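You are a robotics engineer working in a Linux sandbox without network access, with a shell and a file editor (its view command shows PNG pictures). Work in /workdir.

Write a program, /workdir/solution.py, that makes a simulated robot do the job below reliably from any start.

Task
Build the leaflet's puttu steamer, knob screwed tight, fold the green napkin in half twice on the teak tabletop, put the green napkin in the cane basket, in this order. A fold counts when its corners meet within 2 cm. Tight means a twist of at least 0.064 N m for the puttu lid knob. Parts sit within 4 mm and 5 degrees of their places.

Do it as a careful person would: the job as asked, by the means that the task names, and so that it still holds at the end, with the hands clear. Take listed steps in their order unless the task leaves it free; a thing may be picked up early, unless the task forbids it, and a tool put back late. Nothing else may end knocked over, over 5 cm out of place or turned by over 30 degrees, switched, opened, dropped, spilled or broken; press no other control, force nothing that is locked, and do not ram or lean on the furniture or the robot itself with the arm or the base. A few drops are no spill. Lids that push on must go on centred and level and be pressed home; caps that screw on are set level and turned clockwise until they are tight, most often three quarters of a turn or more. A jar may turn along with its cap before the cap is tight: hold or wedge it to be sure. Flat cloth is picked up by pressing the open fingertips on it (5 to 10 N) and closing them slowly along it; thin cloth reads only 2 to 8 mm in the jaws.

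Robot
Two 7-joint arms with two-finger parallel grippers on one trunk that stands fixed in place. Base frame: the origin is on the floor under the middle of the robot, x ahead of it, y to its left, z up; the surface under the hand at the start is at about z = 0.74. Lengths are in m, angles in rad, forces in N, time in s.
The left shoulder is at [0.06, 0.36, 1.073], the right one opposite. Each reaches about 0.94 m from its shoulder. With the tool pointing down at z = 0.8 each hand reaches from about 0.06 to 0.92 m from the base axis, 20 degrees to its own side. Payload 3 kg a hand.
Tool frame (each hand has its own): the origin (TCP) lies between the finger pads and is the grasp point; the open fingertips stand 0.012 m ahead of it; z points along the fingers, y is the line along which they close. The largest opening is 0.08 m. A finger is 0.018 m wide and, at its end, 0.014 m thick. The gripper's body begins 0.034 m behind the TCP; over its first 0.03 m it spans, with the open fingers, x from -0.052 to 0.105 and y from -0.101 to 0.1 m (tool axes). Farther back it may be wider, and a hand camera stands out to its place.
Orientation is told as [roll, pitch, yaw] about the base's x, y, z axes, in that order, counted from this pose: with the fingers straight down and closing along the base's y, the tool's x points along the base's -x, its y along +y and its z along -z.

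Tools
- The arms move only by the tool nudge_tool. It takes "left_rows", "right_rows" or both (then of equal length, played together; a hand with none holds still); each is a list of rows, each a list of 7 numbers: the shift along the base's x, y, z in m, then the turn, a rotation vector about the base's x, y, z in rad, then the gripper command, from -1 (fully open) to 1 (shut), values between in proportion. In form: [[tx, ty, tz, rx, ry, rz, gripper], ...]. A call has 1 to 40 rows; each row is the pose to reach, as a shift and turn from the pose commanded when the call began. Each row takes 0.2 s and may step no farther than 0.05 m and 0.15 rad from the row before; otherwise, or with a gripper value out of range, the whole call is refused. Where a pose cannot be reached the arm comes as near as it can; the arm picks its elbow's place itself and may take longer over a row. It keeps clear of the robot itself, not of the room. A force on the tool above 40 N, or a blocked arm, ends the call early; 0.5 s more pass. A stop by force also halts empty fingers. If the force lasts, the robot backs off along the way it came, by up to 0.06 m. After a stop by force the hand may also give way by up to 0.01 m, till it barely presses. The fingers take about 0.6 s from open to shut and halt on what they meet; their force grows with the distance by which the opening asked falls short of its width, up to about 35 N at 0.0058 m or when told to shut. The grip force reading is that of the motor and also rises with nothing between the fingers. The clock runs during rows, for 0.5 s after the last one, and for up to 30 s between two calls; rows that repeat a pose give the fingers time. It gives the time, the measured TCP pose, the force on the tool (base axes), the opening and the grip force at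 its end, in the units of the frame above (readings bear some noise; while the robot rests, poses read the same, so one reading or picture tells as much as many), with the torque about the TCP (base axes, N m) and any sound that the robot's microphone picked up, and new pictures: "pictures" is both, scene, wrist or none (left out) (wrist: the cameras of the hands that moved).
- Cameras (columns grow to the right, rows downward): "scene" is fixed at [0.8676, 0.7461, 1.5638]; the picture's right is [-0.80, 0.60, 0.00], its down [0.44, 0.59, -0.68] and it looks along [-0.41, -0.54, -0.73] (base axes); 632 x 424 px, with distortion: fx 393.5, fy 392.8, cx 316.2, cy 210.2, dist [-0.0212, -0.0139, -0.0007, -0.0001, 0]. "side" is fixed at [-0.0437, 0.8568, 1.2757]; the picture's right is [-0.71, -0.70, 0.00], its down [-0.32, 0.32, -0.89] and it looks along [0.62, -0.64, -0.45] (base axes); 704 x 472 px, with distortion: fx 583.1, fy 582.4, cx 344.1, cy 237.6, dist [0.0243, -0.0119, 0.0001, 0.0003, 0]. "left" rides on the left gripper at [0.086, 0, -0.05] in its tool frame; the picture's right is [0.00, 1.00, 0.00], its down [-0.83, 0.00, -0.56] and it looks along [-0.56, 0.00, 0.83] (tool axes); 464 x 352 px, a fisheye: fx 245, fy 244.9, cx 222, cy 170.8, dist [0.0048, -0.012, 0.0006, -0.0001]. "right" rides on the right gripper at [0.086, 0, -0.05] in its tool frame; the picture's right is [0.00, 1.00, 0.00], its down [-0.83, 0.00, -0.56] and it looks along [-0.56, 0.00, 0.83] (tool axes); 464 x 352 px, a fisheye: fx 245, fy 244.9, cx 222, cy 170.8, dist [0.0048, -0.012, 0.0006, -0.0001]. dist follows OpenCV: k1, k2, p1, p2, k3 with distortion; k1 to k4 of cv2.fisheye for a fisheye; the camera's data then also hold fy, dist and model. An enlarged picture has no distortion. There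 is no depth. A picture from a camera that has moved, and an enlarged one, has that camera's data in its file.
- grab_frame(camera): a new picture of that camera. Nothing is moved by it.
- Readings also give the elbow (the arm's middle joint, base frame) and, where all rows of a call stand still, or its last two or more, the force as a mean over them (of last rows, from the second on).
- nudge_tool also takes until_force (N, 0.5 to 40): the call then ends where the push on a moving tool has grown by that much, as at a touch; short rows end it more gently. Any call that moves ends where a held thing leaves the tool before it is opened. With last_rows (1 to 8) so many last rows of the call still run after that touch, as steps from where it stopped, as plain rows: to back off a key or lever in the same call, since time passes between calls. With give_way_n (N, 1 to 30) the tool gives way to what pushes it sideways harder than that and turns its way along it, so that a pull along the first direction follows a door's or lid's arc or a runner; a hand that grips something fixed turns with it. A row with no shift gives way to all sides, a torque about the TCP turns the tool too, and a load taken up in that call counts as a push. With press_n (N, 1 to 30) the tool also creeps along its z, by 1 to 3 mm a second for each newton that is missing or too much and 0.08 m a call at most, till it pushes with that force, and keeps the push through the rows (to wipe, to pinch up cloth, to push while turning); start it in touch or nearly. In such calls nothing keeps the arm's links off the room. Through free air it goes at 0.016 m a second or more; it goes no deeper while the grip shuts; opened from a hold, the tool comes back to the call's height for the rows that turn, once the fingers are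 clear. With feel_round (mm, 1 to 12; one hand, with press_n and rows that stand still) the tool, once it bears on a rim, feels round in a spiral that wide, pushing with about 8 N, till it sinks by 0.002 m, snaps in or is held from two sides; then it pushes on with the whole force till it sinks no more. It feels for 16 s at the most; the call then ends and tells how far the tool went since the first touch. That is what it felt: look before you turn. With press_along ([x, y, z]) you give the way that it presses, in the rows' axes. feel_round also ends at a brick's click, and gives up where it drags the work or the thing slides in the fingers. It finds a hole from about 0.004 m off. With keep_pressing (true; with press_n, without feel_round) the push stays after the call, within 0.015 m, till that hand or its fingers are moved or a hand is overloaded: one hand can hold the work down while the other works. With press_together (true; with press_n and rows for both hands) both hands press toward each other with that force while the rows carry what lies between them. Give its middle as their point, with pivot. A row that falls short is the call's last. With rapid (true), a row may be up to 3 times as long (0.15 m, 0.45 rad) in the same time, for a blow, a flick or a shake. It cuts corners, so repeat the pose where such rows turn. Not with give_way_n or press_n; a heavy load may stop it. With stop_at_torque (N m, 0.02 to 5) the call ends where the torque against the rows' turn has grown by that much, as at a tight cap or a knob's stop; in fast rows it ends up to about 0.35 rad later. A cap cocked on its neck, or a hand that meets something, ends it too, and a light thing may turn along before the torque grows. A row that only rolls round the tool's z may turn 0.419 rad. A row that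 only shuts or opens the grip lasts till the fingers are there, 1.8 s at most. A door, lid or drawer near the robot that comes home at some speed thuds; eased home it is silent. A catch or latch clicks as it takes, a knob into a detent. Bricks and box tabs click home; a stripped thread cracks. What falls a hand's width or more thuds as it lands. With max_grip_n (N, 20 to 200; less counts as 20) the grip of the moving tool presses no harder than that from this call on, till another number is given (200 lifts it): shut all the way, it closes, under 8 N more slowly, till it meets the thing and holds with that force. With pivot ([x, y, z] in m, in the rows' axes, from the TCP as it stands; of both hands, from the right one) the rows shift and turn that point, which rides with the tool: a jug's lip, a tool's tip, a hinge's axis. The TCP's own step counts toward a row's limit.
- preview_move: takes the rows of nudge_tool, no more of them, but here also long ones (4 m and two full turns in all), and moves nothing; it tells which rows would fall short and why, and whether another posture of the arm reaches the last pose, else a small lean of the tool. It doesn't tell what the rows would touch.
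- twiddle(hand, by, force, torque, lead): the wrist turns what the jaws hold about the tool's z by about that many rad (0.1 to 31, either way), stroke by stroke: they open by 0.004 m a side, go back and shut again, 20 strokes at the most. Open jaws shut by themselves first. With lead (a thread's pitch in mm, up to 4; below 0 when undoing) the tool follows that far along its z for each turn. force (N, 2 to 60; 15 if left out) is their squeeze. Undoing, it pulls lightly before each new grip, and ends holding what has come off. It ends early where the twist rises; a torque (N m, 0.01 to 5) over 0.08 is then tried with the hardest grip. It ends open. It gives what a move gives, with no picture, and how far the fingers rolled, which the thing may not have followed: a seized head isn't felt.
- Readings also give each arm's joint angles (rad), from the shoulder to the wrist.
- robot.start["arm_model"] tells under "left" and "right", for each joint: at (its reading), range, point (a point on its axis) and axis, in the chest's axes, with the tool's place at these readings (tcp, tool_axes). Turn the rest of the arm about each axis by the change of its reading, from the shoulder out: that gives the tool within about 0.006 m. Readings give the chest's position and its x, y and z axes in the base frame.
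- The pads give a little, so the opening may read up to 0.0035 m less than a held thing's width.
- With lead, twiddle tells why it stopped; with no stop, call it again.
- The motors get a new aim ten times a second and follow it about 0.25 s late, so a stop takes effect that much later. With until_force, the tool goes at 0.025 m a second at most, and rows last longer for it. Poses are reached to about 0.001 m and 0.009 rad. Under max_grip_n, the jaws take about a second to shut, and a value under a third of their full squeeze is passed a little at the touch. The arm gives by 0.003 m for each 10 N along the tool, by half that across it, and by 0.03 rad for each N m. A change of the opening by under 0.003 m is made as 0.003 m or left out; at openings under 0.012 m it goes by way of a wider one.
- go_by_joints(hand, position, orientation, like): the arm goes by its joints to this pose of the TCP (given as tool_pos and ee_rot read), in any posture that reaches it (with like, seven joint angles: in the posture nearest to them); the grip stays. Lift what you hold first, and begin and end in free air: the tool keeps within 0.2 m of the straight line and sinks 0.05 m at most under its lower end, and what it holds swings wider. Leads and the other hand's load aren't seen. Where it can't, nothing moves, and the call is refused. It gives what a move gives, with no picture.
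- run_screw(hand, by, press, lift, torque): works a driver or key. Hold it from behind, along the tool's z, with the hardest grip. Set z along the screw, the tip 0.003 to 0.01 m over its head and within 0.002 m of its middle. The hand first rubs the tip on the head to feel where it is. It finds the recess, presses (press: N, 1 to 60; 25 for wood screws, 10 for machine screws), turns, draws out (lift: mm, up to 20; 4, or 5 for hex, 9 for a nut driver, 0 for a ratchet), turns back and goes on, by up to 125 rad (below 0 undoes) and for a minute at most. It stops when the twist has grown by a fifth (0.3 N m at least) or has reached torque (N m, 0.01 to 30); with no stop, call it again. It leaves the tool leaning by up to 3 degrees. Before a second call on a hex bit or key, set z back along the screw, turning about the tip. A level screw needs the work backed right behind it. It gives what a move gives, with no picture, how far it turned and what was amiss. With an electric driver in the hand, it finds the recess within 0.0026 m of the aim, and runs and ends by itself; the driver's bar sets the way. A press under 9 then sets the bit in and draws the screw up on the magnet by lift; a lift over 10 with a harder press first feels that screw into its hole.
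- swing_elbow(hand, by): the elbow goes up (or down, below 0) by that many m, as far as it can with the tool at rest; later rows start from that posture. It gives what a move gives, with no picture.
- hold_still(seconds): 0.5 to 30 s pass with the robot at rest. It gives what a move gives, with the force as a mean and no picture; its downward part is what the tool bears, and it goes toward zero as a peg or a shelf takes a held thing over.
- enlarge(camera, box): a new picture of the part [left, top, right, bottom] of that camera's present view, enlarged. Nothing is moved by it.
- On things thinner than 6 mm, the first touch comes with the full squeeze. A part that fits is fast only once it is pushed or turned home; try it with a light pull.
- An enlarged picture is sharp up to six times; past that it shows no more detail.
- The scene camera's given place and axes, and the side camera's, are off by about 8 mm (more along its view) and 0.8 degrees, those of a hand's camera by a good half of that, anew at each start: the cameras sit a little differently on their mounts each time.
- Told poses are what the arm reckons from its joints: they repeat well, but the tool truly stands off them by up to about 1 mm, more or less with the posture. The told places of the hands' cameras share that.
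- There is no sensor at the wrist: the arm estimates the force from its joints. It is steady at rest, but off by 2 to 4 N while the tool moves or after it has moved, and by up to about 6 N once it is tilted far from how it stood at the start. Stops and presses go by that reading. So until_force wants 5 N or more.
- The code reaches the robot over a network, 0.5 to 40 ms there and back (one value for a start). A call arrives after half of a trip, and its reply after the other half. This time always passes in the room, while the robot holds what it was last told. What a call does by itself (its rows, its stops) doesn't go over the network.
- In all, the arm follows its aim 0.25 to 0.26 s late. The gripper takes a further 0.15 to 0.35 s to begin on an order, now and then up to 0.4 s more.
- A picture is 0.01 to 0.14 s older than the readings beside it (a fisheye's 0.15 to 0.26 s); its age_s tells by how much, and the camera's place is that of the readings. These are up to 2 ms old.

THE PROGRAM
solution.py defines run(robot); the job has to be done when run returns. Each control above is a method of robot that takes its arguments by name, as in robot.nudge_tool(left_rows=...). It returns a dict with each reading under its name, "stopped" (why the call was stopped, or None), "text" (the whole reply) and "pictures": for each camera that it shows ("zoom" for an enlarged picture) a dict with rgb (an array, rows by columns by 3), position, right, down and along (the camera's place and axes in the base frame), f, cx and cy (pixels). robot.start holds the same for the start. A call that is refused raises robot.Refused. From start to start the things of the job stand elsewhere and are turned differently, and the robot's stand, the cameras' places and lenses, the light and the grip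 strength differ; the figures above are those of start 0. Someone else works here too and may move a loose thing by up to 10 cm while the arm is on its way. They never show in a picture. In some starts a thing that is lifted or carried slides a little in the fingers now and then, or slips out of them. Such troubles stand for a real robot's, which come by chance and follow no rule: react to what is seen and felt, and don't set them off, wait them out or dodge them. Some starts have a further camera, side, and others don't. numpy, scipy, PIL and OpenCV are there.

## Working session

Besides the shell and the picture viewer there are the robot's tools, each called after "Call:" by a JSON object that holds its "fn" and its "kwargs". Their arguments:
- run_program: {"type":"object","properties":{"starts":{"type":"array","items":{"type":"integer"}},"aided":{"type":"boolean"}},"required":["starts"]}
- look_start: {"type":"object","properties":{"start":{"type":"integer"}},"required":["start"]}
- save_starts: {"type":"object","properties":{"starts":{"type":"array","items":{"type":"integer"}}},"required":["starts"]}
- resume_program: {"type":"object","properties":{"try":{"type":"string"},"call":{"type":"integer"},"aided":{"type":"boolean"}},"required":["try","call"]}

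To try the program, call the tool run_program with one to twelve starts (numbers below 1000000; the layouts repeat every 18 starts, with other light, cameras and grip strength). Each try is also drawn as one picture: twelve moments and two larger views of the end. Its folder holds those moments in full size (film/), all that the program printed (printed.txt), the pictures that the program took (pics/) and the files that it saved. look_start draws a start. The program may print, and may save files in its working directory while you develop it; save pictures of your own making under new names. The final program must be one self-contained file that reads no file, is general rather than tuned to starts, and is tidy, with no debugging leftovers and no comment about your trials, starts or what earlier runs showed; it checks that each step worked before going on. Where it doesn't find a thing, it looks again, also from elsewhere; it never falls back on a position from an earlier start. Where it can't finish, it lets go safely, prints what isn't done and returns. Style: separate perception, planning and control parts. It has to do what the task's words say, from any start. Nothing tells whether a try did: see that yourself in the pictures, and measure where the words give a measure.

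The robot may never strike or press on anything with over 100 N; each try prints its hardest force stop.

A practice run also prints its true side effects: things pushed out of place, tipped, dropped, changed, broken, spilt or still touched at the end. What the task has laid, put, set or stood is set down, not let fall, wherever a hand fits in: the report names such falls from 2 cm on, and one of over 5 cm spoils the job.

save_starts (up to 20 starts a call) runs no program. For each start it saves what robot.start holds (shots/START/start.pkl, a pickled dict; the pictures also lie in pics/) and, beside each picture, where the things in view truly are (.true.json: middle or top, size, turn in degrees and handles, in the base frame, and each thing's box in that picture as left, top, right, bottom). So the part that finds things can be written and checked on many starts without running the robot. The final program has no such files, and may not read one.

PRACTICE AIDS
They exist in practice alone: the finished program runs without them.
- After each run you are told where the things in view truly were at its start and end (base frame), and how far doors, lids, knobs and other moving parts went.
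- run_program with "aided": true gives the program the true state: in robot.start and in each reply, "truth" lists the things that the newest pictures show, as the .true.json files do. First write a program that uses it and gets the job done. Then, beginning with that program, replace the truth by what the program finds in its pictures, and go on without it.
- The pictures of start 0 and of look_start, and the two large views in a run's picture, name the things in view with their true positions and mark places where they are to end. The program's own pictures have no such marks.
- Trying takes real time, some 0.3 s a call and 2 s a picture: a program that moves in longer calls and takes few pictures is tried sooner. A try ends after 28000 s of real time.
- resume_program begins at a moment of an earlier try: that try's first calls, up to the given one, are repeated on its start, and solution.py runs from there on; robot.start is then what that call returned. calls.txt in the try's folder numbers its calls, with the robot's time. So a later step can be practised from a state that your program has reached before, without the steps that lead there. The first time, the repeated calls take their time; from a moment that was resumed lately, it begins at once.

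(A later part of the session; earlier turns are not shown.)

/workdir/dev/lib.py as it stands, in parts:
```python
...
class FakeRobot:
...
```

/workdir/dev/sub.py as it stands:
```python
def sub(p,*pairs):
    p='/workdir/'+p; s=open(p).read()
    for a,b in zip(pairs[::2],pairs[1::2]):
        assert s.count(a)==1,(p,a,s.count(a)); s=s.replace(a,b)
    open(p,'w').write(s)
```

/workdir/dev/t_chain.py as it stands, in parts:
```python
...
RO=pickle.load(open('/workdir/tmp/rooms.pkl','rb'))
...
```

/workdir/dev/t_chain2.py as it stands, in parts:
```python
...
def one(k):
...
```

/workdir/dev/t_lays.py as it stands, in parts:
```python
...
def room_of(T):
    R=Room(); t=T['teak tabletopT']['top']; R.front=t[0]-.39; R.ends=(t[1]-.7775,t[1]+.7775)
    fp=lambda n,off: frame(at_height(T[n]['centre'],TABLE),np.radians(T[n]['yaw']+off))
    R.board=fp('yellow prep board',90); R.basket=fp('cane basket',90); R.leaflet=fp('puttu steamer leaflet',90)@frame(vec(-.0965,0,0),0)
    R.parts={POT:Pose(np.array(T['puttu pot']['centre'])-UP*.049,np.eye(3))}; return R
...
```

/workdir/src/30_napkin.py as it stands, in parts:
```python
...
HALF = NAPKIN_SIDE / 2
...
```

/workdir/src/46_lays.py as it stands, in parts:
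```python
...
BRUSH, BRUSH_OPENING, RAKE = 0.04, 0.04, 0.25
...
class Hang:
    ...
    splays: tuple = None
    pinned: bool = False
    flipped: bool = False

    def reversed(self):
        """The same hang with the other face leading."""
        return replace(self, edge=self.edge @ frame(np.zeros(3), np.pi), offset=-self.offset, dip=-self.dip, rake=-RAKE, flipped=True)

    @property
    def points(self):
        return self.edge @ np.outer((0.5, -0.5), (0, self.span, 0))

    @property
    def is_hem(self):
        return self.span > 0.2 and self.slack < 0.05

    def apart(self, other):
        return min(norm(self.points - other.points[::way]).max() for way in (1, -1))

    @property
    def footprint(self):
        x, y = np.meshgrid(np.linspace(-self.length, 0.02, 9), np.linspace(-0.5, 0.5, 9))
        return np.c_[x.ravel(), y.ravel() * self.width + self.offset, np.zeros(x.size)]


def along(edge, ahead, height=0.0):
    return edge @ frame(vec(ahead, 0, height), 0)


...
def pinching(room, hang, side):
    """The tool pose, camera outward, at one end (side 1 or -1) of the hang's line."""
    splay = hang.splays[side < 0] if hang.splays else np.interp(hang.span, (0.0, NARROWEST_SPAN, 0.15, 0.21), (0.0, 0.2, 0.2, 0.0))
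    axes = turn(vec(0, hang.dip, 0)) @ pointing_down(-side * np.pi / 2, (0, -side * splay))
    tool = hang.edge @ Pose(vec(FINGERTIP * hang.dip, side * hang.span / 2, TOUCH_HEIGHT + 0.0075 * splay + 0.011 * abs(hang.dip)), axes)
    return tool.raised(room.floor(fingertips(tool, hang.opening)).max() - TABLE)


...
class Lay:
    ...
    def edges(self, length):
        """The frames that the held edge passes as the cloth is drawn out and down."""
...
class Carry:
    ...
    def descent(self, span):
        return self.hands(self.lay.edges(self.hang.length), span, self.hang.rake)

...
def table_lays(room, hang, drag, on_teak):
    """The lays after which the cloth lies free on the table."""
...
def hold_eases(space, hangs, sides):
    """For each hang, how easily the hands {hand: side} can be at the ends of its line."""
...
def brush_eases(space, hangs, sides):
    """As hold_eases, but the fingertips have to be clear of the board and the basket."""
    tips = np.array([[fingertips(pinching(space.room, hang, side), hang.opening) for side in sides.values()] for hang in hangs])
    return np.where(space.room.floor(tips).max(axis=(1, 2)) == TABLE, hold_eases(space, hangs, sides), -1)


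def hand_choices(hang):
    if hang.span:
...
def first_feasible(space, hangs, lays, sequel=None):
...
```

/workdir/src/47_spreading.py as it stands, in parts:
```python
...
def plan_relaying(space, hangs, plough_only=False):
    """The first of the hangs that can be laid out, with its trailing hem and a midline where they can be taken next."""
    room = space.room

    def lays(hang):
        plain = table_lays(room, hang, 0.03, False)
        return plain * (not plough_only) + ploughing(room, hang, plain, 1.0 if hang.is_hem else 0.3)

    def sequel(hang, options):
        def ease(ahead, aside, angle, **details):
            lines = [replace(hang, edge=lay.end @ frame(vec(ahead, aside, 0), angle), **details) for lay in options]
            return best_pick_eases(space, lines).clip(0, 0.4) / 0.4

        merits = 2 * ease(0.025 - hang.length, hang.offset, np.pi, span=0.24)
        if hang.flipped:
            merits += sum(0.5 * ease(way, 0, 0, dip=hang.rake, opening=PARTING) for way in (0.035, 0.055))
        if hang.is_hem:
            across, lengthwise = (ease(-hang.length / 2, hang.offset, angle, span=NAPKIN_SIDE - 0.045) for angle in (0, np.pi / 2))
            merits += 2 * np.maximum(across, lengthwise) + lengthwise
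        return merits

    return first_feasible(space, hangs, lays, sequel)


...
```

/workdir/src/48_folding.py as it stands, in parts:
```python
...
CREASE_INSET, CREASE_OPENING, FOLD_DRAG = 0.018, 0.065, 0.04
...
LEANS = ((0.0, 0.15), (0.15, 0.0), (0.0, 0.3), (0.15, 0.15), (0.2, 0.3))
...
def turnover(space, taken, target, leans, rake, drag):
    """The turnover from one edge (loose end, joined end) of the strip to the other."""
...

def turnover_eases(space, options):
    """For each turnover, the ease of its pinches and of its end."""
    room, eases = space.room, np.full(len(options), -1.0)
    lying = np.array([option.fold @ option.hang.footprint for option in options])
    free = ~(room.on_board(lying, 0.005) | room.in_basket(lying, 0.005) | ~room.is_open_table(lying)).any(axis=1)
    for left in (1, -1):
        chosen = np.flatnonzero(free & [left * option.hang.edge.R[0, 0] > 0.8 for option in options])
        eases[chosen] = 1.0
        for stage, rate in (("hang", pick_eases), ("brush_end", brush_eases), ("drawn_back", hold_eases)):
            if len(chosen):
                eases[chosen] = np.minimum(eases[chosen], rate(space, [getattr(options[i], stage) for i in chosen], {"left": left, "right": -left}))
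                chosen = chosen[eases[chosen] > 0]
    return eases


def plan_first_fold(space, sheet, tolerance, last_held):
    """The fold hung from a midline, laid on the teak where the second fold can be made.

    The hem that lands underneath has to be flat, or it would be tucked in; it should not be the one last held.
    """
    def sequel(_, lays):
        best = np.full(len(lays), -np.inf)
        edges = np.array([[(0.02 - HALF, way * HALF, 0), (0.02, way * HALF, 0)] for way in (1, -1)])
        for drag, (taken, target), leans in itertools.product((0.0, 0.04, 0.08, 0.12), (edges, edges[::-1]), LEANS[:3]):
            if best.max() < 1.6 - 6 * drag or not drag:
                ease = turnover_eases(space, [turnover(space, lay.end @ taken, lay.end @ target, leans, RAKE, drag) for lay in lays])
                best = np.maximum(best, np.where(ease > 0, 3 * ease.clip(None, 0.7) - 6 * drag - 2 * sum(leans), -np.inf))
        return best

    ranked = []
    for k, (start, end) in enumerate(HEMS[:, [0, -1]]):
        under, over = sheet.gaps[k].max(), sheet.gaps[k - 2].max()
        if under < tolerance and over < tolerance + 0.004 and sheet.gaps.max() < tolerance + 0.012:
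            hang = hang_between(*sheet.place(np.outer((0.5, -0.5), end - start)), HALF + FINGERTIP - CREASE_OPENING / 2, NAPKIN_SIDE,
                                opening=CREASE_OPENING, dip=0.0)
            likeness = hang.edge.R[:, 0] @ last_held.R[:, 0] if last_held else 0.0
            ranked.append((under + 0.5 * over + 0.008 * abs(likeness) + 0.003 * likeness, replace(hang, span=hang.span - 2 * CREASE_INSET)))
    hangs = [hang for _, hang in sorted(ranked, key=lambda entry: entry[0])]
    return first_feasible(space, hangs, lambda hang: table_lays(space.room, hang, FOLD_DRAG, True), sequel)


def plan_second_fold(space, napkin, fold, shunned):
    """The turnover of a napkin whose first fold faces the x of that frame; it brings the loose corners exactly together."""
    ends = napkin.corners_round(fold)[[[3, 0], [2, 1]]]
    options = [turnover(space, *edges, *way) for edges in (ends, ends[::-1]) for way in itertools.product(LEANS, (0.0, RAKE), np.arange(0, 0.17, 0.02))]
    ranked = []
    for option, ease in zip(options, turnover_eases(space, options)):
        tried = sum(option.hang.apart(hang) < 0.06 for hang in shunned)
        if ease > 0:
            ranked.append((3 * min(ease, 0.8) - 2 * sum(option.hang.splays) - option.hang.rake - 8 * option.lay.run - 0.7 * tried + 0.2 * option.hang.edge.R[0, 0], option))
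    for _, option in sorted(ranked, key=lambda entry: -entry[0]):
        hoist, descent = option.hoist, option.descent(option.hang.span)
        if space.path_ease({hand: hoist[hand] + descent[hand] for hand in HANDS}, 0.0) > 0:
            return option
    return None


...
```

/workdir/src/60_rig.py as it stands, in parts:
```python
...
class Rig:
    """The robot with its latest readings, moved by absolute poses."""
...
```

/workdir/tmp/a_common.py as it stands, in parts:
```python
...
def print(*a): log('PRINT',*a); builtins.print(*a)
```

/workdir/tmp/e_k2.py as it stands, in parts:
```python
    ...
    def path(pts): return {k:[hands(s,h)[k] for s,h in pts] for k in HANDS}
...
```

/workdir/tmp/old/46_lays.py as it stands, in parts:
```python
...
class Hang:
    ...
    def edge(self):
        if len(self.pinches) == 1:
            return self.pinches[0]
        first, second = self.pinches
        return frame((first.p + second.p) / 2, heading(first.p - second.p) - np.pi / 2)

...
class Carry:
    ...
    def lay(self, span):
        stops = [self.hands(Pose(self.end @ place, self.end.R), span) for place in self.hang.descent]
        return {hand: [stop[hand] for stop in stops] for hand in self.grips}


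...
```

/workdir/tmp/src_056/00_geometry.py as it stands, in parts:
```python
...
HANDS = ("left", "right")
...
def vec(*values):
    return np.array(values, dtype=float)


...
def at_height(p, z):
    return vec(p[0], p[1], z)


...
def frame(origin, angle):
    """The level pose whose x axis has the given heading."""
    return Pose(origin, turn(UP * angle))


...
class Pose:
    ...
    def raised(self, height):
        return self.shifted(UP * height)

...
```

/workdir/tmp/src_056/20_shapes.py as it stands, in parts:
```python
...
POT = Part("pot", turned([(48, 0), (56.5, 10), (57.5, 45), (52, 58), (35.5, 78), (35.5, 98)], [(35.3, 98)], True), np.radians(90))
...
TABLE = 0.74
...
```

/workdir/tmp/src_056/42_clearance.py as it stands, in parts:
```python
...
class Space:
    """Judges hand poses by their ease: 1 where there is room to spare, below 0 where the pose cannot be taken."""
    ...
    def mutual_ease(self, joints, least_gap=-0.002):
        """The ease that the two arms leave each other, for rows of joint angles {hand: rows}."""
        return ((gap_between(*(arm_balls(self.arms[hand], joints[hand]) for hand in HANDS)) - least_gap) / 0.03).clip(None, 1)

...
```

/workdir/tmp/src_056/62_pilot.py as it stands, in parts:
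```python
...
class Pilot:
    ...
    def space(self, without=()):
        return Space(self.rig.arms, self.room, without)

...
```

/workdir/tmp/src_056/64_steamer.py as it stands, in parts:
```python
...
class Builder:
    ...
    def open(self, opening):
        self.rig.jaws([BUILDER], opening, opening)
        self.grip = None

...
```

```bash
cd /workdir && cat src/42_clearance.py src/40_kinematics.py; cat dev/t_chain2.py tmp/t6.py
```

```text
# ---------------------------------------------------------------------------
# Planning: room for the hand and the arm
# ---------------------------------------------------------------------------

ARM_BALLS = 8


def hand_boxes(opening):
    """The gripper as boxes (low corner, high corner) in the tool frame; the four of the fingers come first."""
    half = opening / 2
    boxes = []
    for side in (-1, 1):
        boxes.append([(-0.009, side * half, -0.008), (0.009, side * (half + 0.014), FINGERTIP)])
        boxes.append([(-0.011, side * half, -0.034), (0.011, side * (half + 0.027), -0.008)])
    boxes += [[(-0.03, -0.102, -0.11), (0.03, 0.102, -0.034)], [(-0.053, -0.04, -0.11), (0.107, 0.04, -0.034)],
              [(-0.06, -0.06, -0.25), (0.06, 0.06, -0.11)]]
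    return np.sort(np.array(boxes), axis=1)


def hand_clearance(poses, boxes, points, most=0.03):
    """For each pose, the least distance from the boxes to the points."""
    room = np.full(len(poses), most)
    middles, halves = boxes.mean(axis=1).astype(np.float32), (np.diff(boxes, axis=1)[:, 0] / 2).astype(np.float32)
    for i, pose in enumerate(poses):
        local = ((points - pose.p) @ pose.R).astype(np.float32)
        local = local[((local > boxes[:, 0].min(axis=0) - most) & (local < boxes[:, 1].max(axis=0) + most)).all(axis=1)]
        if len(local):
            outside = np.abs(local[:, None] - middles) - halves
            room[i] = min(most, (norm(np.maximum(outside, 0)) + np.minimum(outside.max(axis=2), 0)).min())
    return room


def arm_balls(arm, joints):
    """The arm from the elbow to the fingers as balls, the hand's last: centres for each row of joint angles, and radii."""
    p, R, points, axes = arm.forward(joints)
    elbow, wrist, side = points[:, 3], points[:, 4], axes[:, 5]
    balls = [(wrist + share * (elbow - wrist) + offset * side, radius) for share, offset, radius in (
        (1.0, 0.0, 0.075), (0.75, 0.0, 0.075), (0.5, 0.02, 0.062), (0.25, 0.05, 0.062), (0.0, 0.065, 0.062), (0.0, -0.025, 0.062))]
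    balls += [(p + R @ vec(*place), radius) for *place, radius in (
        (0, 0, -0.24, 0.055), (0, 0, -0.18, 0.055), (0, 0.035, -0.125, 0.05), (0, -0.035, -0.125, 0.05),
        (0, 0, -0.07, 0.038), (0, 0.07, -0.07, 0.038), (0, -0.07, -0.07, 0.038), (0.086, 0, -0.055, 0.026),
        (0, 0.03, -0.012, 0.022), (0, -0.03, -0.012, 0.022))]
    return np.stack([centre for centre, _ in balls], axis=1), np.array([radius for _, radius in balls])


def gap_between(first, second):
    """The least gap between two sets of balls, row by row."""
    (a, a_radii), (b, b_radii) = first, second
    return (norm(a[:, :, None] - b[:, None]) - a_radii[:, None] - b_radii).min(axis=(1, 2))


class Space:
    """Judges hand poses by their ease: 1 where there is room to spare, below 0 where the pose cannot be taken."""

    def __init__(self, arms, room, without=()):
        self.arms, self.room = arms, room
        self.points = room.obstacles(without)
        self.tree = cKDTree(self.points)

    def parked(self, hand):
        return Pose(vec(0.4, 0.55, 1.13) if hand == "left" else vec(0.38, self.room.ends[0] + 0.18, 1.05), pointing_down())

    def hand_room(self, poses, opening, most=0.03):
        boxes = hand_boxes(opening)
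        corners = np.array([corner for box in boxes[4:] for corner in itertools.product(*box.T)])
        corners = np.array([pose @ corners for pose in poses])
        to_room = np.minimum(corners[..., 2] - self.room.floor(corners), self.room.to_walls(corners) - 0.02).min(axis=1)
        return np.minimum(hand_clearance(poses, boxes, self.points, most), to_room)

    def arm_room(self, hand, joints):
        centres, radii = arm_balls(self.arms[hand], joints)
        to_things = np.minimum(self.tree.query(centres, distance_upper_bound=0.15)[0], centres[..., 2] - TABLE)
        return (np.minimum(self.room.to_walls(centres), to_things) - radii)[:, :ARM_BALLS].min(axis=1)

    def ease(self, hand, poses, opening, berth=0.012):
        """The ease of each pose, and the joint angles for it."""
        joints, margin = self.arms[hand].solve(poses)
        ease = np.minimum((margin - 0.02) / 0.15, self.arm_room(hand, joints) / 0.03).clip(None, 1)
        open_ones = np.flatnonzero(ease > 0)
        if len(open_ones):
            room = self.hand_room([poses[i] for i in open_ones], opening, berth + 0.002)
            ease[open_ones] = np.minimum(ease[open_ones], (room - 0.002) / berth)
        return ease, joints

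    def mutual_ease(self, joints, least_gap=-0.002):
        """The ease that the two arms leave each other, for rows of joint angles {hand: rows}."""
        return ((gap_between(*(arm_balls(self.arms[hand], joints[hand]) for hand in HANDS)) - least_gap) / 0.03).clip(None, 1)

    def lone_ease(self, hand, poses, opening, berth=0.012):
        """As ease, while the other hand is parked."""
        ease, joints = self.ease(hand, poses, opening, berth)
        idle = self.arms[other(hand)].solve([self.parked(other(hand))])[0]
        return np.minimum(ease, self.mutual_ease({hand: joints, other(hand): idle}, 0.012)), joints

    def path_ease(self, paths, opening):
        """The least ease along the paths {hand: poses}, which are to be followed without a change of posture."""
        solved = {hand: (self.ease if len(paths) == 2 else self.lone_ease)(hand, path, opening) for hand, path in paths.items()}
        joints = {hand: rows for hand, (_, rows) in solved.items()}
        if max(np.abs(np.diff(rows, axis=0)).max() for rows in joints.values()) > 1.5:
            return -1.0
        return min([ease.min() for ease, _ in solved.values()] + ([self.mutual_ease(joints).min()] if len(paths) == 2 else []))

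    def relaxed(self, hand, pose, least_lean=0.0):
        """The pose leaned so that the wrist is within easy reach and before the shelf; the higher the hand, the more it may lean."""
        shoulder = self.arms[hand].shoulder
        outward = level(pose.p - shoulder)
        wrist = shoulder + unit(outward) * np.clip(norm(outward), 0.36, 0.7 - 0.35 * max(0.0, pose.p[2] - 1.0))
        if pose.p[2] > SHELF_UNDERSIDE - 0.42:
            wrist[0] = min(wrist[0], self.room.front + SHELF_SETBACK - 0.14)
        lean = level(pose.p - wrist) / 0.22
        most = np.clip(4 * (pose.p[2] - TABLE - 0.04), least_lean, 0.8)
        return pose.nudged(np.r_[0, 0, 0, np.cross(unit(lean), UP) * min(norm(lean), most)])

    def lifted(self, hand, pose, height):
        """The pose raised to at least that height, and kept off the shoulder, where the arm could not fold enough."""
        rise = max(0.0, height - pose.p[2])
        outward = level(pose.p - 0.2 * pose.axis - self.arms[hand].shoulder)
        return pose.shifted(UP * rise + unit(outward) * np.clip(0.33 - norm(outward), 0, rise / 2))

    def is_short_way(self, hand, start, goal, joints):
        """Whether the hand can go straight to a near goal with room to spare, and the arm's posture has not strayed."""
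        if norm(goal.p - start.p) > 0.2 or norm(turn_vector(goal.R @ start.R.T)) > 2.2:
            return False
        ease, angles = self.lone_ease(hand, [start.blend(goal, share) for share in np.linspace(0, 1, 12)], FULL_OPENING, 0.02)
        return ease[1:-1].min() > 0.5 and np.abs(np.diff(np.r_[[joints], angles], axis=0)).max() < 0.4

    def route(self, hand, start, goal, opening):
        """The lowest poses over start and goal between which the arm can swing by its joints."""
        arm, routes = self.arms[hand], []
        for height in np.arange(0.88, 1.2, 0.06):
            ends = [self.lifted(hand, pose, height) for pose in (start, goal)]
            joints, margins = arm.solve(ends)
            between = np.linspace(*joints, 14)[1:-1]
            poses = [Pose(p, R) for p, R in zip(*arm.forward(between)[:2])]
            room = min(self.arm_room(hand, between).min(), self.hand_room(poses, opening, 0.05).min())
            routes.append((min(room, 0.04) - (margins[1] < 0) - 0.5 * (margins[0] < 0), ends))
            if routes[-1][0] >= 0.04:
                break
        return max(routes, key=lambda route: route[0])[1]


# ---------------------------------------------------------------------------
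# Planning: where to look from
# ---------------------------------------------------------------------------

LOOKER = "left"
ALL_ROUND = np.arange(24) * np.pi / 12


def viewpoint(point, distance, yaw, elevation, above_axis=0.2):
    """The tool pose from which the hand camera sees the point a little above its axis, clear of the fingers."""
    R = turn(UP * yaw) @ turn(vec(0, elevation - np.pi / 2 + CAMERA_SLANT - above_axis, 0)) @ FINGERS_DOWN
    sight = vec(-np.sin(CAMERA_SLANT - above_axis), 0, np.cos(CAMERA_SLANT - above_axis))
    return Pose(point - R @ (distance * sight + CAMERA_MOUNT), R)


def sight_angles(tool, points):
    """The angles (to the right, downward) at which the hand camera sees the points."""
    local = (tool.inverse() @ points - CAMERA_MOUNT) @ turn(vec(0, -CAMERA_SLANT, 0))
    off_axis = np.arctan2(norm(local[:, :2]), local[:, 2])
    return unit(local[:, 1::-1] * (1, -1)) * off_axis[:, None]


def share_in_sight(tool, points):
    right, down = sight_angles(tool, points).T
    return np.mean((np.abs(right) < 0.85) & (down > -0.67) & (down < 0.28))


def plan_look(space, joints, points, distances, elevations, yaws):
    """The easiest pose from which the looking hand sees the points; joints are its present angles."""
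    middle = (points.min(axis=0) + points.max(axis=0)) / 2
    options = list(itertools.product(enumerate(distances), enumerate(elevations), yaws))
    poses = [viewpoint(middle, distance, yaw, elevation) for (_, distance), (_, elevation), yaw in options]
    if not poses:
        raise StepFailed("there is no side left from which to look")
    ease, angles = space.lone_ease(LOOKER, poses, FULL_OPENING, 0.025)
    ranks = np.array([first + second for (first, _), (second, _), _ in options])
    shown = np.array([share_in_sight(pose, points) for pose in poses])
    score = np.where(ease > 0, np.minimum(ease, 0.7) + 3 * shown - 0.1 * ranks - 0.03 * np.abs(angles - joints).max(axis=1), -np.inf)
    if not np.isfinite(score.max()):
        raise StepFailed(f"there is no place from which to look at {np.round(middle, 2)}")
    return poses[np.argmax(score)]


# ---------------------------------------------------------------------------
# Planning: reach
# ---------------------------------------------------------------------------

class ArmModel:
    """Forward and inverse kinematics of one arm, for many poses at once."""

    def __init__(self, model, chest):
        self.reference = np.array(model["at"])
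        self.low, self.high = np.array(model["range"]).T
        self.points = chest @ np.array(model["point"])
        self.axes = unit(np.array(model["axis"]) @ chest.R.T)
        self.tool = chest @ Pose(np.array(model["tcp"]), Rotation.from_matrix(np.array(model["tool_axes"]).T).as_matrix())
        self.shoulder = self.points[0]
        self.handed = np.sign(self.axes[0, 2])

    def azimuth(self, point):
        return heading(point - self.shoulder)

    def forward(self, joints):
        """Tool places, tool axes, and the joints' points and axes for rows of joint angles."""
        count = len(joints)
        R, p = np.tile(np.eye(3), (count, 1, 1)), np.zeros((count, 3))
        points, axes = np.empty((count, 7, 3)), np.empty((count, 7, 3))
        for j in range(7):
            points[:, j], axes[:, j] = R @ self.points[j] + p, R @ self.axes[j]
            R = R @ turn(np.outer(joints[:, j] - self.reference[j], self.axes[j]))
            p = points[:, j] - R @ self.points[j]
        return R @ self.tool.p + p, R @ self.tool.R, points, axes

    def solve(self, poses):
        """Elbow-up joint angles for the poses, and how far each keeps from the joints' ends (rad)."""
        goal_p, goal_R = np.array([q.p for q in poses]), np.array([q.R for q in poses])
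        wrist = goal_p - 0.2 * goal_R[:, :, 2] - self.shoulder
        azimuth = np.arctan2(wrist[:, 1], wrist[:, 0])
        yaw = np.arctan2(-goal_R[:, 1, 0] - goal_R[:, 0, 1], goal_R[:, 1, 1] - goal_R[:, 0, 0])
        middle = (self.low + self.high) / 2
        joints = np.tile(vec(0, 0.4, 0, 2.0, 0, 0.75, 0), (len(poses), 1))
        joints[:, 0] = self.handed * azimuth
        joints[:, 6] = middle[6] + wrap(self.handed * (azimuth - yaw) - middle[6])
        for step in range(30):
            p, R, points, axes = self.forward(joints)
            error = np.c_[goal_p - p, 0.3 * turn_vector(goal_R @ R.transpose(0, 2, 1))]
            J = np.concatenate([np.cross(axes, p[:, None] - points), 0.3 * axes], axis=2)
            J[:, 2] *= 0.0 if step < 22 else 0.5
            change = (J @ np.linalg.solve(J.transpose(0, 2, 1) @ J + 3e-4 * np.eye(6), error[..., None]))[..., 0]
            change *= np.minimum(1.0, 0.4 / np.maximum(np.abs(change).max(axis=1), 1e-9))[:, None]
            joints = np.clip(joints + change, self.low, self.high)
        room = np.minimum(joints - self.low, self.high - joints)
        room[:, 3] = np.minimum(self.high[3] - joints[:, 3], (joints[:, 3] - 0.55) / 2)
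        return joints, np.where(norm(error) < 0.002, room.min(axis=1), -norm(error))

    def yaw(self, joints):
        """About how far the tool is turned round the vertical, counting whole turns."""
        return self.handed * (joints[..., 0] - joints[..., 6])


exec(open('/workdir/dev/t_chain.py').read().split("def one(k)")[0])
ISheet.gaps=property(lambda s:np.full((4,6),.004)+np.array([0,s.faults[0]*.02,0,0])[:,None])
ISheet.shortfall=lambda s,c:np.zeros(np.shape(c)[:-1])+.003
def nap(end,l,w):
    N=INap(end,l,w); N.middle=N.outline.mean(0); return N
def one(k):
    T=RO[k]; R=room_of(T); arms=Rig(FakeRobot(0)).arms
    R.parts={POT:Pose(at_height(R.board.p+vec(.0,.25,0),TABLE),np.eye(3))}; S=Space(arms,R)
    lane=(R.basket.p[1]+R.board.p[1])/2; out=['%2d %.3f'%(k,R.front)]
    h=hang_between(vec(R.front+.12,lane-.125,0),vec(R.front+.12,lane+.125,0),HEM_HANG_LENGTH,NAPKIN_SIDE)
    C=plan_relaying(S,[h.reversed()],True); out.append(show('hem',C,R))
    if C is None: return ' '.join(out)
    sh=ISheet(C.lay.end@frame(vec(.013-HALF,0,0),0)); t=time.time(); F=plan_first_fold(S,sh,.011,C.lay.end); out+=[show('| f1',F,R)+' %.0fs'%(time.time()-t)]
    if F:
        F2=plan_second_fold(S,nap(F.lay.end,HALF-.002,NAPKIN_SIDE),F.lay.end,[]); out.append(show('| f2',F2,R)+(' %s rk%.2f dr%.2f'%(F2.hang.splays,F2.hang.rake,F2.lay.run) if F2 else ''))
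        if F2:
            St=plan_stowing(S,corner_hang(nap(along(F2.fold,-.02),HALF,HALF-.002),[F.lay.end,F2.fold],.045)); out.append(show('| st',St,R)+(' %s'%list(St.sides) if St else ''))
    return ' '.join(out)
if __name__=='__main__':
    import multiprocessing as mp
    for r in mp.Pool(2).imap(one,[int(a) for a in sys.argv[1:]] or sorted(RO)): print(r,flush=True)
exec(open('/workdir/dev/t_chain2.py').read().split("def one(k):\n    T=RO")[0])
k=int(sys.argv[1]); R=room_of(RO[k]); arms=Rig(FakeRobot(0)).arms
R.parts={POT:Pose(at_height(R.board.p+vec(.0,.25,0),TABLE),np.eye(3))}; S=Space(arms,R)
for x,y,a in eval(sys.argv[2]):
    end=frame(vec(R.front+x,y,TABLE),np.radians(a)); edges=np.array([[(0.02-HALF,w*HALF,0),(0.02,w*HALF,0)] for w in (1,-1)])
    E=[end@e for e in edges]; E.sort(key=lambda e:-e[0,0]); print(x,y,a)
    for leans in LEANS[:3]+((-.15,.3),):
        out=[]
        for rake in (-.25,0,RAKE):
            o=turnover(S,E[0],E[1],leans,rake,0); sd=o.sides; st=[]
            for h in (o.hang,o.brush_end)[rake!=-.25:]:
                r=[S.ease(hd,[pinching(R,h,s)],h.opening) for hd,s in sd.items()]
                st.append('(%.1f %.1f m%.1f)'%(r[0][0][0],r[1][0][0],S.mutual_ease({hd:q[1] for hd,q in zip(sd,r)})[0]))
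            ho,de=o.hoist,o.descent(o.hang.span)
            out.append(' '.join(st)+' path %.1f'%S.path_ease({h:ho[h]+de[h] for h in HANDS},0))
        print('  ',leans,' | '.join(out))
```

```bash
cd /workdir && python - <<'E'
import sys; sys.path.insert(0,'dev')
from sub import sub
sub('src/48_folding.py',
'''        for drag, (taken, target), leans in itertools.product((0.0, 0.04, 0.08, 0.12), (edges, edges[::-1]), LEANS[:3]):
            if best.max() < 1.6 - 6 * drag or not drag:
                ease = turnover_eases(space, [turnover(space, lay.end @ taken, lay.end @ target, leans, RAKE, drag) for lay in lays])
                best = np.maximum(best, np.where(ease > 0, 3 * ease.clip(None, 0.7) - 6 * drag - 2 * sum(leans), -np.inf))
        return best
''',
'''        for drag, (taken, target), leans, rake in itertools.product((0.0, 0.04, 0.08, 0.12), (edges, edges[::-1]), LEANS[:3], (0.0, RAKE)):
            if best.max() < 1.6 - 6 * drag or not drag:
                options = [turnover(space, lay.end @ taken, lay.end @ target, leans, rake, drag) for lay in lays]
                best = np.maximum(best, turnover_merits(space, options))
        return best

    def lays(hang):
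        return [lay for lay in table_lays(space.room, hang, FOLD_DRAG, True) if abs(lay.end.R[1, 0]) > 0.85]
''',
'''    return first_feasible(space, hangs, lambda hang: table_lays(space.room, hang, FOLD_DRAG, True), sequel)''',
'''    return first_feasible(space, hangs, lays, sequel)''',
'''def turnover_eases(space, options):
    """For each turnover, the ease of its pinches and of its end."""''',
'''def turnover_merits(space, options):
    """For each turnover, how well it can be made: easy for the arms, with upright tools and no dragging."""''',
'''                chosen = chosen[eases[chosen] > 0]
    return eases
''',
'''                chosen = chosen[eases[chosen] > 0]
    costs = np.array([2 * sum(option.hang.splays) + option.hang.rake + 7 * option.lay.run for option in options])
    return np.where(eases > 0, 3 * eases.clip(None, 0.7) - costs, -np.inf)
''',
'''    for option, ease in zip(options, turnover_eases(space, options)):
        tried = sum(option.hang.apart(hang) < 0.06 for hang in shunned)
        if ease > 0:
            ranked.append((3 * min(ease, 0.8) - 2 * sum(option.hang.splays) - option.hang.rake - 8 * option.lay.run - 0.7 * tried + 0.2 * option.hang.edge.R[0, 0], option))
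''',
'''    for option, merit in zip(options, turnover_merits(space, options)):
        tried = sum(option.hang.apart(hang) < 0.06 for hang in shunned)
        if np.isfinite(merit):
            ranked.append((merit - 0.7 * tried + 0.2 * option.hang.edge.R[0, 0], option))
''')
E
cat dev/t_chain.py | head -60; cat dev/exp.sh dev/mk.sh; time python dev/t_chain2.py
```

```text
# ideal planning chain per layout
exec(open('/workdir/dev/t_lays.py').read().split("if __name__")[0])
def rooms():
    out={}
    for f in sorted(glob.glob('/workdir/runs/04[2-9]_start*/')+glob.glob('/workdir/runs/03[9]_start*/')):
        k=int(f.split('start')[1][:-1])%18
        for g in sorted(glob.glob(f+'*.vw'))[::-1]:
            if k in out: break
            T=pickle.load(open(g,'rb'))['truth']
            if all(n in T for n in('teak tabletopT','yellow prep board','cane basket','puttu steamer leaflet','puttu pot')): out[k]=T
    return out
if not os.path.exists('/workdir/tmp/rooms.pkl'): pickle.dump(rooms(),open('/workdir/tmp/rooms.pkl','wb'))
RO=pickle.load(open('/workdir/tmp/rooms.pkl','rb'))
class ISheet:
    def __init__(s,f,faults=(0,0,0,0)): s.frame=f; s.faults=np.array(faults,bool)
    def place(s,c): return s.frame@np.insert(np.array(c,float),2,0,axis=-1)
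    def shortfall(s,c): return np.zeros(len(c))+.003
class INap:
    def __init__(s,end,l,w):
        t=np.linspace(0,1,40,endpoint=False)[:,None]; c=np.array([(.02,-w/2,0),(.02,w/2,0),(.02-l,w/2,0),(.02-l,-w/2,0)])
        s.outline=end@np.concatenate([c[i]+t*(c[(i+1)%4]-c[i]) for i in range(4)])
    corners_round=Napkin.corners_round
D=lambda q:np.degrees(heading(q.R[:,0]))
def show(tag,C,R):
    if C is None: return tag+' NONE'
    return '%s %.0f>%.0f(%.2f,%.2f)%s m%.1f e%.1f'%(tag,D(C.hang.edge),D(C.lay.end),C.lay.end.p[0]-R.front,C.lay.end.p[1],'P'*C.lay.plough,C.lay.merit,pick_eases(C.space,[C.hang],C.sides)[0])
def after_hem(C): return ISheet(C.lay.end@frame(vec(.013-HALF,0,0),0),(1,1,0,0))
def one(k):
    T=RO[k]; R=room_of(T); arms=Rig(FakeRobot(0)).arms; R.parts={}; site=building_site(Space(arms,R)) if 0 else None
    R.parts={POT:Pose(at_height(R.board.p+vec(.0,.25,0),TABLE),np.eye(3))}; S=Space(arms,R)
    lane=(R.basket.p[1]+R.board.p[1])/2; out=['%2d X0 %.3f lane %.2f w %.2f:'%(k,R.front,lane,R.board.p[1]-R.basket.p[1]-.255)]
    h=hang_between(vec(R.front+.12,lane-.125,0),vec(R.front+.12,lane+.125,0),HEM_HANG_LENGTH,NAPKIN_SIDE)
    C=plan_relaying(S,[h]); out.append(show('hem',C,R))
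    for n in range(2):
        if C is None: break
        sh=after_hem(C); t=time.time(); F=plan_first_fold(S,sh); line=['\n     '+show('f1',F,R)+' %.0fs'%(time.time()-t)]
        if F:
            t=time.time(); F2=plan_second_fold(S,INap(F.lay.end,HALF-.005,NAPKIN_SIDE),F.lay.end,[]); line.append(show('f2',F2,R)+(' sp%.1f dr%.2f %.0fs'%(F2.hang.splay,F2.lay.run,time.time()-t) if F2 else ''))
            if F2:
                St=plan_stowing(S,INap(along(F2.fold,-.02),HALF+.003,HALF-.005),F2.fold); line.append(show('st',St,R)+(' sp%.1f %s'%(St.hang.splay,list(St.sides)) if St else ''))
        C=plan_smoothing(S,sh,[replace(C.hang,edge=C.lay.end)]); line.append('|| '+show('hem',C,R)); out+=line
    return ' '.join(out)
if __name__=='__main__':
    import multiprocessing as mp
    ks=[int(a) for a in sys.argv[1:]] or sorted(RO)
    for r in mp.Pool(2).imap(one,ks): print(r,flush=True)
#!/bin/bash
# solution.py = all sources + debug helpers + experiment from stdin
cd /workdir; cat src/*.py dev/dbg.py - > solution.py; python3 -m py_compile solution.py
#!/bin/bash
cat /workdir/dev/base.py - > /workdir/solution.py
 0 0.295 hem 0>0(0.40,0.02)P m0.6 e0.8 | f1 -90>-98(0.24,-0.08) m-0.0 e1.0 7s | f2 -8>-8(0.10,0.00) m0.0 e0.8 (0.15, 0.0) rk0.00 dr0.00 | st 128>128(0.15,-0.26) m0.0 e1.0 ['right']
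 1 0.345 hem 0>0(0.37,0.20)P m1.0 e0.9 | f1 -90>-90(0.21,0.10) m-0.0 e1.0 6s | f2 -0>-0(0.06,0.16) m0.0 e0.8 (0.0, 0.15) rk0.00 dr0.00 | st 135>148(0.11,-0.13) m0.0 e1.0 ['right']
 2 0.345 hem 0>7(0.39,0.14)P m0.2 e0.9 | f1 -82>-83(0.23,0.02) m-0.0 e1.0 6s | f2 8>8(0.10,0.07) m0.0 e0.7 (0.0, 0.15) rk0.00 dr0.02 | st 143>124(0.17,-0.20) m0.0 e1.0 ['right']
 3 0.295 hem 0>0(0.40,0.07)P m1.0 e0.9 | f1 -90>-98(0.27,-0.05) m-0.0 e1.0 7s | f2 -7>-8(0.13,0.03) m0.0 e0.7 (0.15, 0.0) rk0.00 dr0.00 | st 128>141(0.18,-0.24) m0.0 e1.0 ['right']
 4 0.245 hem 0>-8(0.39,0.05)P m0.7 e0.9 | f1 -98>-98(0.33,-0.05) m-0.0 e1.0 8s | f2 -7>-8(0.19,0.04) m0.0 e0.7 (0.15, 0.0) rk0.00 dr0.00 | st 128>58(0.21,-0.21) m0.0 e1.0 ['right']
 5 0.395 hem NONE
 6 0.295 hem 0>0(0.37,0.04)P m-0.1 e0.8 | f1 -90>-98(0.24,-0.08) m-0.0 e1.0 7s | f2 -8>-8(0.10,0.00) m0.0 e0.8 (0.15, 0.0) rk0.00 dr0.00 | st 128>139(0.14,-0.25) m0.0 e1.0 ['right']
 7 0.345 hem 0>0(0.36,0.25)P m-0.4 e0.8 | f1 -90>-98(0.21,0.13) m-0.0 e1.0 6s | f2 -8>-8(0.07,0.21) m0.0 e0.7 (0.0, 0.15) rk0.00 dr0.00 | st 128>145(0.12,-0.05) m0.0 e1.0 ['right']
 8 0.345 hem 0>0(0.39,0.15)P m0.7 e0.8 | f1 -90>-83(0.23,0.05) m-0.0 e1.0 6s | f2 -172>-172(0.37,0.14) m0.0 e0.0 (0.0, 0.15) rk0.25 dr0.00 | st 52>139(0.12,-0.12) m0.0 e1.0 ['left']
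 9 0.345 hem 0>0(0.37,0.10)P m0.7 e0.8 | f1 -90>-98(0.21,-0.00) m-0.0 e0.1 6s | f2 -8>-8(0.07,0.08) m0.0 e0.7 (0.0, 0.15) rk0.00 dr0.00 | st 128>137(0.14,-0.19) m0.0 e1.0 ['right']
10 0.295 hem 0>-15(0.40,0.16)P m0.9 e0.8 | f1 165>82(0.23,0.25) m-0.0 e0.9 18s | f2 -8>-8(0.12,0.19) m0.0 e1.0 (0.0, 0.15) rk0.00 dr0.04 | st -143>-143(0.09,-0.18) m0.0 e1.0 ['right']
11 0.345 hem 0>7(0.37,0.25)P m-0.2 e0.8 | f1 -83>-90(0.22,0.11) m-0.0 e1.0 5s | f2 NONE
12 0.245 hem 0>0(0.37,0.05)P m1.0 e1.0 | f1 -90>-98(0.33,-0.09) m-0.0 e1.0 7s | f2 -7>-8(0.19,-0.01) m0.0 e0.7 (0.15, 0.0) rk0.00 dr0.00 | st 128>135(0.14,-0.28) m0.0 e1.0 ['right']
13 0.295 hem 0>-15(0.40,0.06)P m0.4 e0.8 | f1 -105>-105(0.24,0.02) m-0.0 e1.0 6s | f2 -15>-15(0.12,0.13) m0.0 e0.8 (0.0, 0.15) rk0.00 dr0.00 | st 120>122(0.14,-0.16) m0.0 e1.0 ['right']
14 0.345 hem 0>0(0.36,0.21)P m0.7 e0.9 | f1 -90>-90(0.21,0.14) m-0.0 e1.0 5s | f2 0>-0(0.06,0.20) m0.0 e0.5 (0.0, 0.3) rk0.00 dr0.00 | st 135>136(0.20,-0.11) m0.0 e1.0 ['right']
15 0.245 hem 0>0(0.42,0.20)P m-0.1 e0.6 | f1 -90>-98(0.24,0.15) m-0.0 e1.0 6s | f2 -8>-8(0.12,0.23) m0.0 e1.0 (0.0, 0.15) rk0.25 dr0.02 | st 128>167(0.13,-0.14) m0.0 e1.0 ['right']
16 0.295 hem 0>0(0.37,0.08)P m1.0 e1.0 | f1 -90>-98(0.24,-0.05) m-0.0 e1.0 7s | f2 -8>-8(0.10,0.03) m0.0 e0.8 (0.15, 0.0) rk0.00 dr0.00 | st 128>138(0.16,-0.22) m0.0 e1.0 ['right']
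17 0.245 hem 0>-8(0.43,0.11)P m1.0 e0.7 | f1 -98>-105(0.29,0.02) m-0.0 e1.0 7s | f2 -15>-15(0.17,0.12) m0.0 e0.8 (0.0, 0.15) rk0.00 dr0.00 | st 120>136(0.12,-0.17) m0.0 e1.0 ['right']
real	1m32.461s
user	2m55.672s
sys	0m0.640s
```

```bash
cd /workdir && cat > tmp/t7.py <<'E'
exec(open('/workdir/dev/t_chain2.py').read().split("def one(k):\n    T=RO")[0])
k=int(sys.argv[1]); R=room_of(RO[k]); arms=Rig(FakeRobot(0)).arms
R.parts={POT:Pose(at_height(R.board.p+vec(.0,.25,0),TABLE),np.eye(3))}; S=Space(arms,R)
print('basket',R.basket.p,'board',R.board.p)
for x,y,a in eval(sys.argv[2]):
    end=frame(vec(R.front+x,y,TABLE),np.radians(a)); edges=np.array([[(0.02-HALF,w*HALF,0),(0.02,w*HALF,0)] for w in (1,-1)])
    E=[end@e for e in edges]; E.sort(key=lambda e:-e[0,0]); print(x,y,a)
    for leans in LEANS[:3]:
        for rake in (0,RAKE):
            o=turnover(S,E[0],E[1],leans,rake,0); sd=o.sides
            ho,de=o.hoist,o.descent(o.hang.span); P={h:ho[h]+de[h]+[pinching(R,o.brush_end,sd[h])] for h in HANDS}
            r={h:S.ease(h,P[h],0.0) for h in HANDS}
            print('  ',leans,rake,'merit %.2f'%turnover_merits(S,[o])[0],'L',r['left'][0].round(1),'R',r['right'][0].round(1),'M',S.mutual_ease({h:r[h][1] for h in HANDS}).round(1))
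E
python tmp/t7.py 11 "[(.22,.11,-90)]"; python tmp/t7.py 8 "[(.23,.05,-82.5)]"
```

```text
basket [ 0.553 -0.131  0.74 ] board [0.538 0.482 0.74 ]
0.22 0.11 -90
   (0.0, 0.15) 0 merit -inf L [ 1.   1.   1.   1.   1.   1.   1.   1.  -0.2] R [1.  1.  1.  1.  1.  1.  1.  0.1 1. ] M [1. 1. 1. 1. 1. 1. 1. 1. 1.]
   (0.0, 0.15) 0.25 merit -inf L [1. 1. 1. 1. 1. 1. 1. 1. 1.] R [ 1.  1.  1.  1.  1.  1.  1. -0.  1.] M [1.  1.  1.  1.  1.  1.  0.7 0.6 0.5]
   (0.15, 0.0) 0 merit -inf L [1. 1. 1. 1. 1. 1. 1. 1. 1.] R [1. 1. 1. 1. 1. 1. 1. 1. 1.] M [ 1.   1.   1.   1.   1.   1.   0.8  0.4 -0.4]
   (0.15, 0.0) 0.25 merit -inf L [1.  1.  1.  1.  1.  1.  1.  1.  0.9] R [1.  1.  1.  1.  1.  1.  1.  0.7 1. ] M [1.  1.  1.  1.  1.  0.9 0.6 0.5 0.3]
   (0.0, 0.3) 0 merit -inf L [ 1.   1.   1.   1.   1.   1.   1.   1.  -0.2] R [ 1.   1.   1.   1.   1.   1.   0.3 -0.4  1. ] M [1.  1.  1.  1.  1.  1.  1.  0.9 1. ]
   (0.0, 0.3) 0.25 merit 0.73 L [1. 1. 1. 1. 1. 1. 1. 1. 1.] R [ 1.   1.   1.   1.   1.   1.  -0.1 -0.5  0.5] M [1.  1.  1.  1.  1.  1.  1.  0.8 0.6]
basket [ 0.519 -0.169  0.74 ] board [0.535 0.496 0.74 ]
0.23 0.05 -82.5
   (0.0, 0.15) 0 merit -inf L [1. 1. 1. 1. 1. 1. 1. 1. 1.] R [ 1.   1.   1.   1.   1.   1.   1.   0.3 -0.3] M [1.  1.  1.  1.  1.  1.  1.  1.  0.5]
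   (0.0, 0.15) 0.25 merit -inf L [1. 1. 1. 1. 1. 1. 1. 1. 1.] R [ 1.   1.   1.   1.   1.   1.   1.  -0.3 -0.6] M [1.  1.  1.  1.  1.  0.8 0.5 0.3 0.1]
   (0.15, 0.0) 0 merit -inf L [1. 1. 1. 1. 1. 1. 1. 1. 1.] R [1.  1.  1.  1.  1.  1.  1.  1.  0.8] M [0.9 1.  0.9 1.  1.  1.  0.6 0.3 0. ]
   (0.15, 0.0) 0.25 merit -inf L [1. 1. 1. 1. 1. 1. 1. 1. 1.] R [1.  1.  1.  1.  1.  1.  1.  0.5 0.1] M [ 0.9  1.   0.9  1.   1.   0.7  0.4  0.2 -0. ]
   (0.0, 0.3) 0 merit -inf L [1. 1. 1. 1. 1. 1. 1. 1. 1.] R [ 1.   1.   1.   1.   1.   1.   1.  -0.5 -1.3] M [1.  1.  1.  1.  1.  1.  1.  0.9 0.4]
   (0.0, 0.3) 0.25 merit -inf L [1. 1. 1. 1. 1. 1. 1. 1. 1.] R [ 1.   1.   1.   1.   1.   1.   0.5 -0.9 -1.2] M [1.  1.  1.  1.  1.  1.  0.9 0.7 0.4]
```

```bash
cd /workdir && python - <<'E'
import sys; sys.path.insert(0,'dev')
from sub import sub
sub('src/48_folding.py',
'''    @property
    def brush_end(self):
        """The hang of the hands once they have opened and brushed the loops out."""
        return replace(self.hang, edge=along(self.lay.end, -BRUSH - BRUSH_OPENING / 2), opening=BRUSH_OPENING, dip=self.hang.dip + self.hang.rake)
''',
'''    @property
    def landing(self):
        return replace(self.hang, edge=self.lay.end.raised(0.005), opening=0.0, dip=self.hang.dip + self.hang.rake)

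    @property
    def brush_end(self):
        """The hang of the hands once they have opened and brushed the loops out."""
        return replace(self.landing, edge=along(self.lay.end, -BRUSH - BRUSH_OPENING / 2), opening=BRUSH_OPENING)
''',
'''(("hang", pick_eases), ("brush_end", brush_eases), ("drawn_back", hold_eases)):''',
'''(("hang", pick_eases), ("landing", hold_eases), ("brush_end", brush_eases), ("drawn_back", hold_eases)):''',
'''edges = np.array([[(0.02 - HALF, way * HALF, 0), (0.02, way * HALF, 0)] for way in (1, -1)])''',
'''edges = np.array([[(0.024 - HALF, way * HALF, 0), (0.02, way * HALF, 0)] for way in (1, -1)])''')
sub('src/46_lays.py',
'''    """As hold_eases, but the fingertips have to be clear of the board and the basket."""''',
'''    """As hold_eases, but the fingertips have to be clear of the board and the basket, and the arms may fall a little short."""''',
'''hold_eases(space, hangs, sides), -1)


def hand_choices''','''hold_eases(space, hangs, sides) + 0.5, -1)


def hand_choices''')
E
time python dev/t_chain2.py 1 5 7 8 9 11 14 15
```

```text
 1 0.345 hem 0>0(0.37,0.20)P m1.0 e0.9 | f1 -90>-90(0.21,0.10) m-0.0 e1.0 6s | f2 -0>-0(0.06,0.16) m0.0 e0.8 (0.0, 0.15) rk0.00 dr0.00 | st 135>148(0.11,-0.13) m0.0 e1.0 ['right']
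 5 0.395 hem NONE
 7 0.345 hem 0>0(0.36,0.25)P m-0.4 e0.8 | f1 -90>-98(0.21,0.13) m-0.0 e1.0 6s | f2 -8>-8(0.07,0.21) m0.0 e0.7 (0.0, 0.15) rk0.00 dr0.00 | st 128>145(0.12,-0.05) m0.0 e1.0 ['right']
 8 0.345 hem 0>0(0.39,0.15)P m0.7 e0.8 | f1 -90>-75(0.26,0.08) m-0.0 e1.0 7s | f2 -165>-165(0.36,0.17) m0.0 e0.0 (0.15, 0.0) rk0.00 dr0.02 | st 60>139(0.12,-0.12) m0.0 e1.0 ['left']
 9 0.345 hem 0>0(0.37,0.10)P m0.7 e0.8 | f1 -90>-98(0.21,-0.00) m-0.0 e0.1 7s | f2 -8>-8(0.07,0.08) m0.0 e0.8 (0.15, 0.0) rk0.00 dr0.00 | st 128>137(0.14,-0.19) m0.0 e1.0 ['right']
11 0.345 hem 0>7(0.37,0.25)P m-0.2 e0.8 | f1 -83>-90(0.21,0.13) m-0.0 e1.0 6s | f2 -0>-0(0.06,0.19) m0.0 e0.2 (0.0, 0.3) rk0.00 dr0.00 | st 135>136(0.16,-0.08) m0.0 e1.0 ['right']
14 0.345 hem 0>0(0.36,0.21)P m0.7 e0.9 | f1 -90>-90(0.21,0.14) m-0.0 e1.0 6s | f2 0>-0(0.06,0.20) m0.0 e0.5 (0.0, 0.3) rk0.00 dr0.00 | st 135>136(0.20,-0.11) m0.0 e1.0 ['right']
15 0.245 hem 0>0(0.42,0.20)P m-0.1 e0.6 | f1 -90>-98(0.24,0.15) m-0.0 e1.0 8s | f2 -8>-8(0.10,0.23) m0.0 e1.0 (0.0, 0.15) rk0.25 dr0.00 | st 128>167(0.13,-0.14) m0.0 e1.0 ['right']
real	0m39.461s
user	1m9.798s
sys	0m0.311s
```

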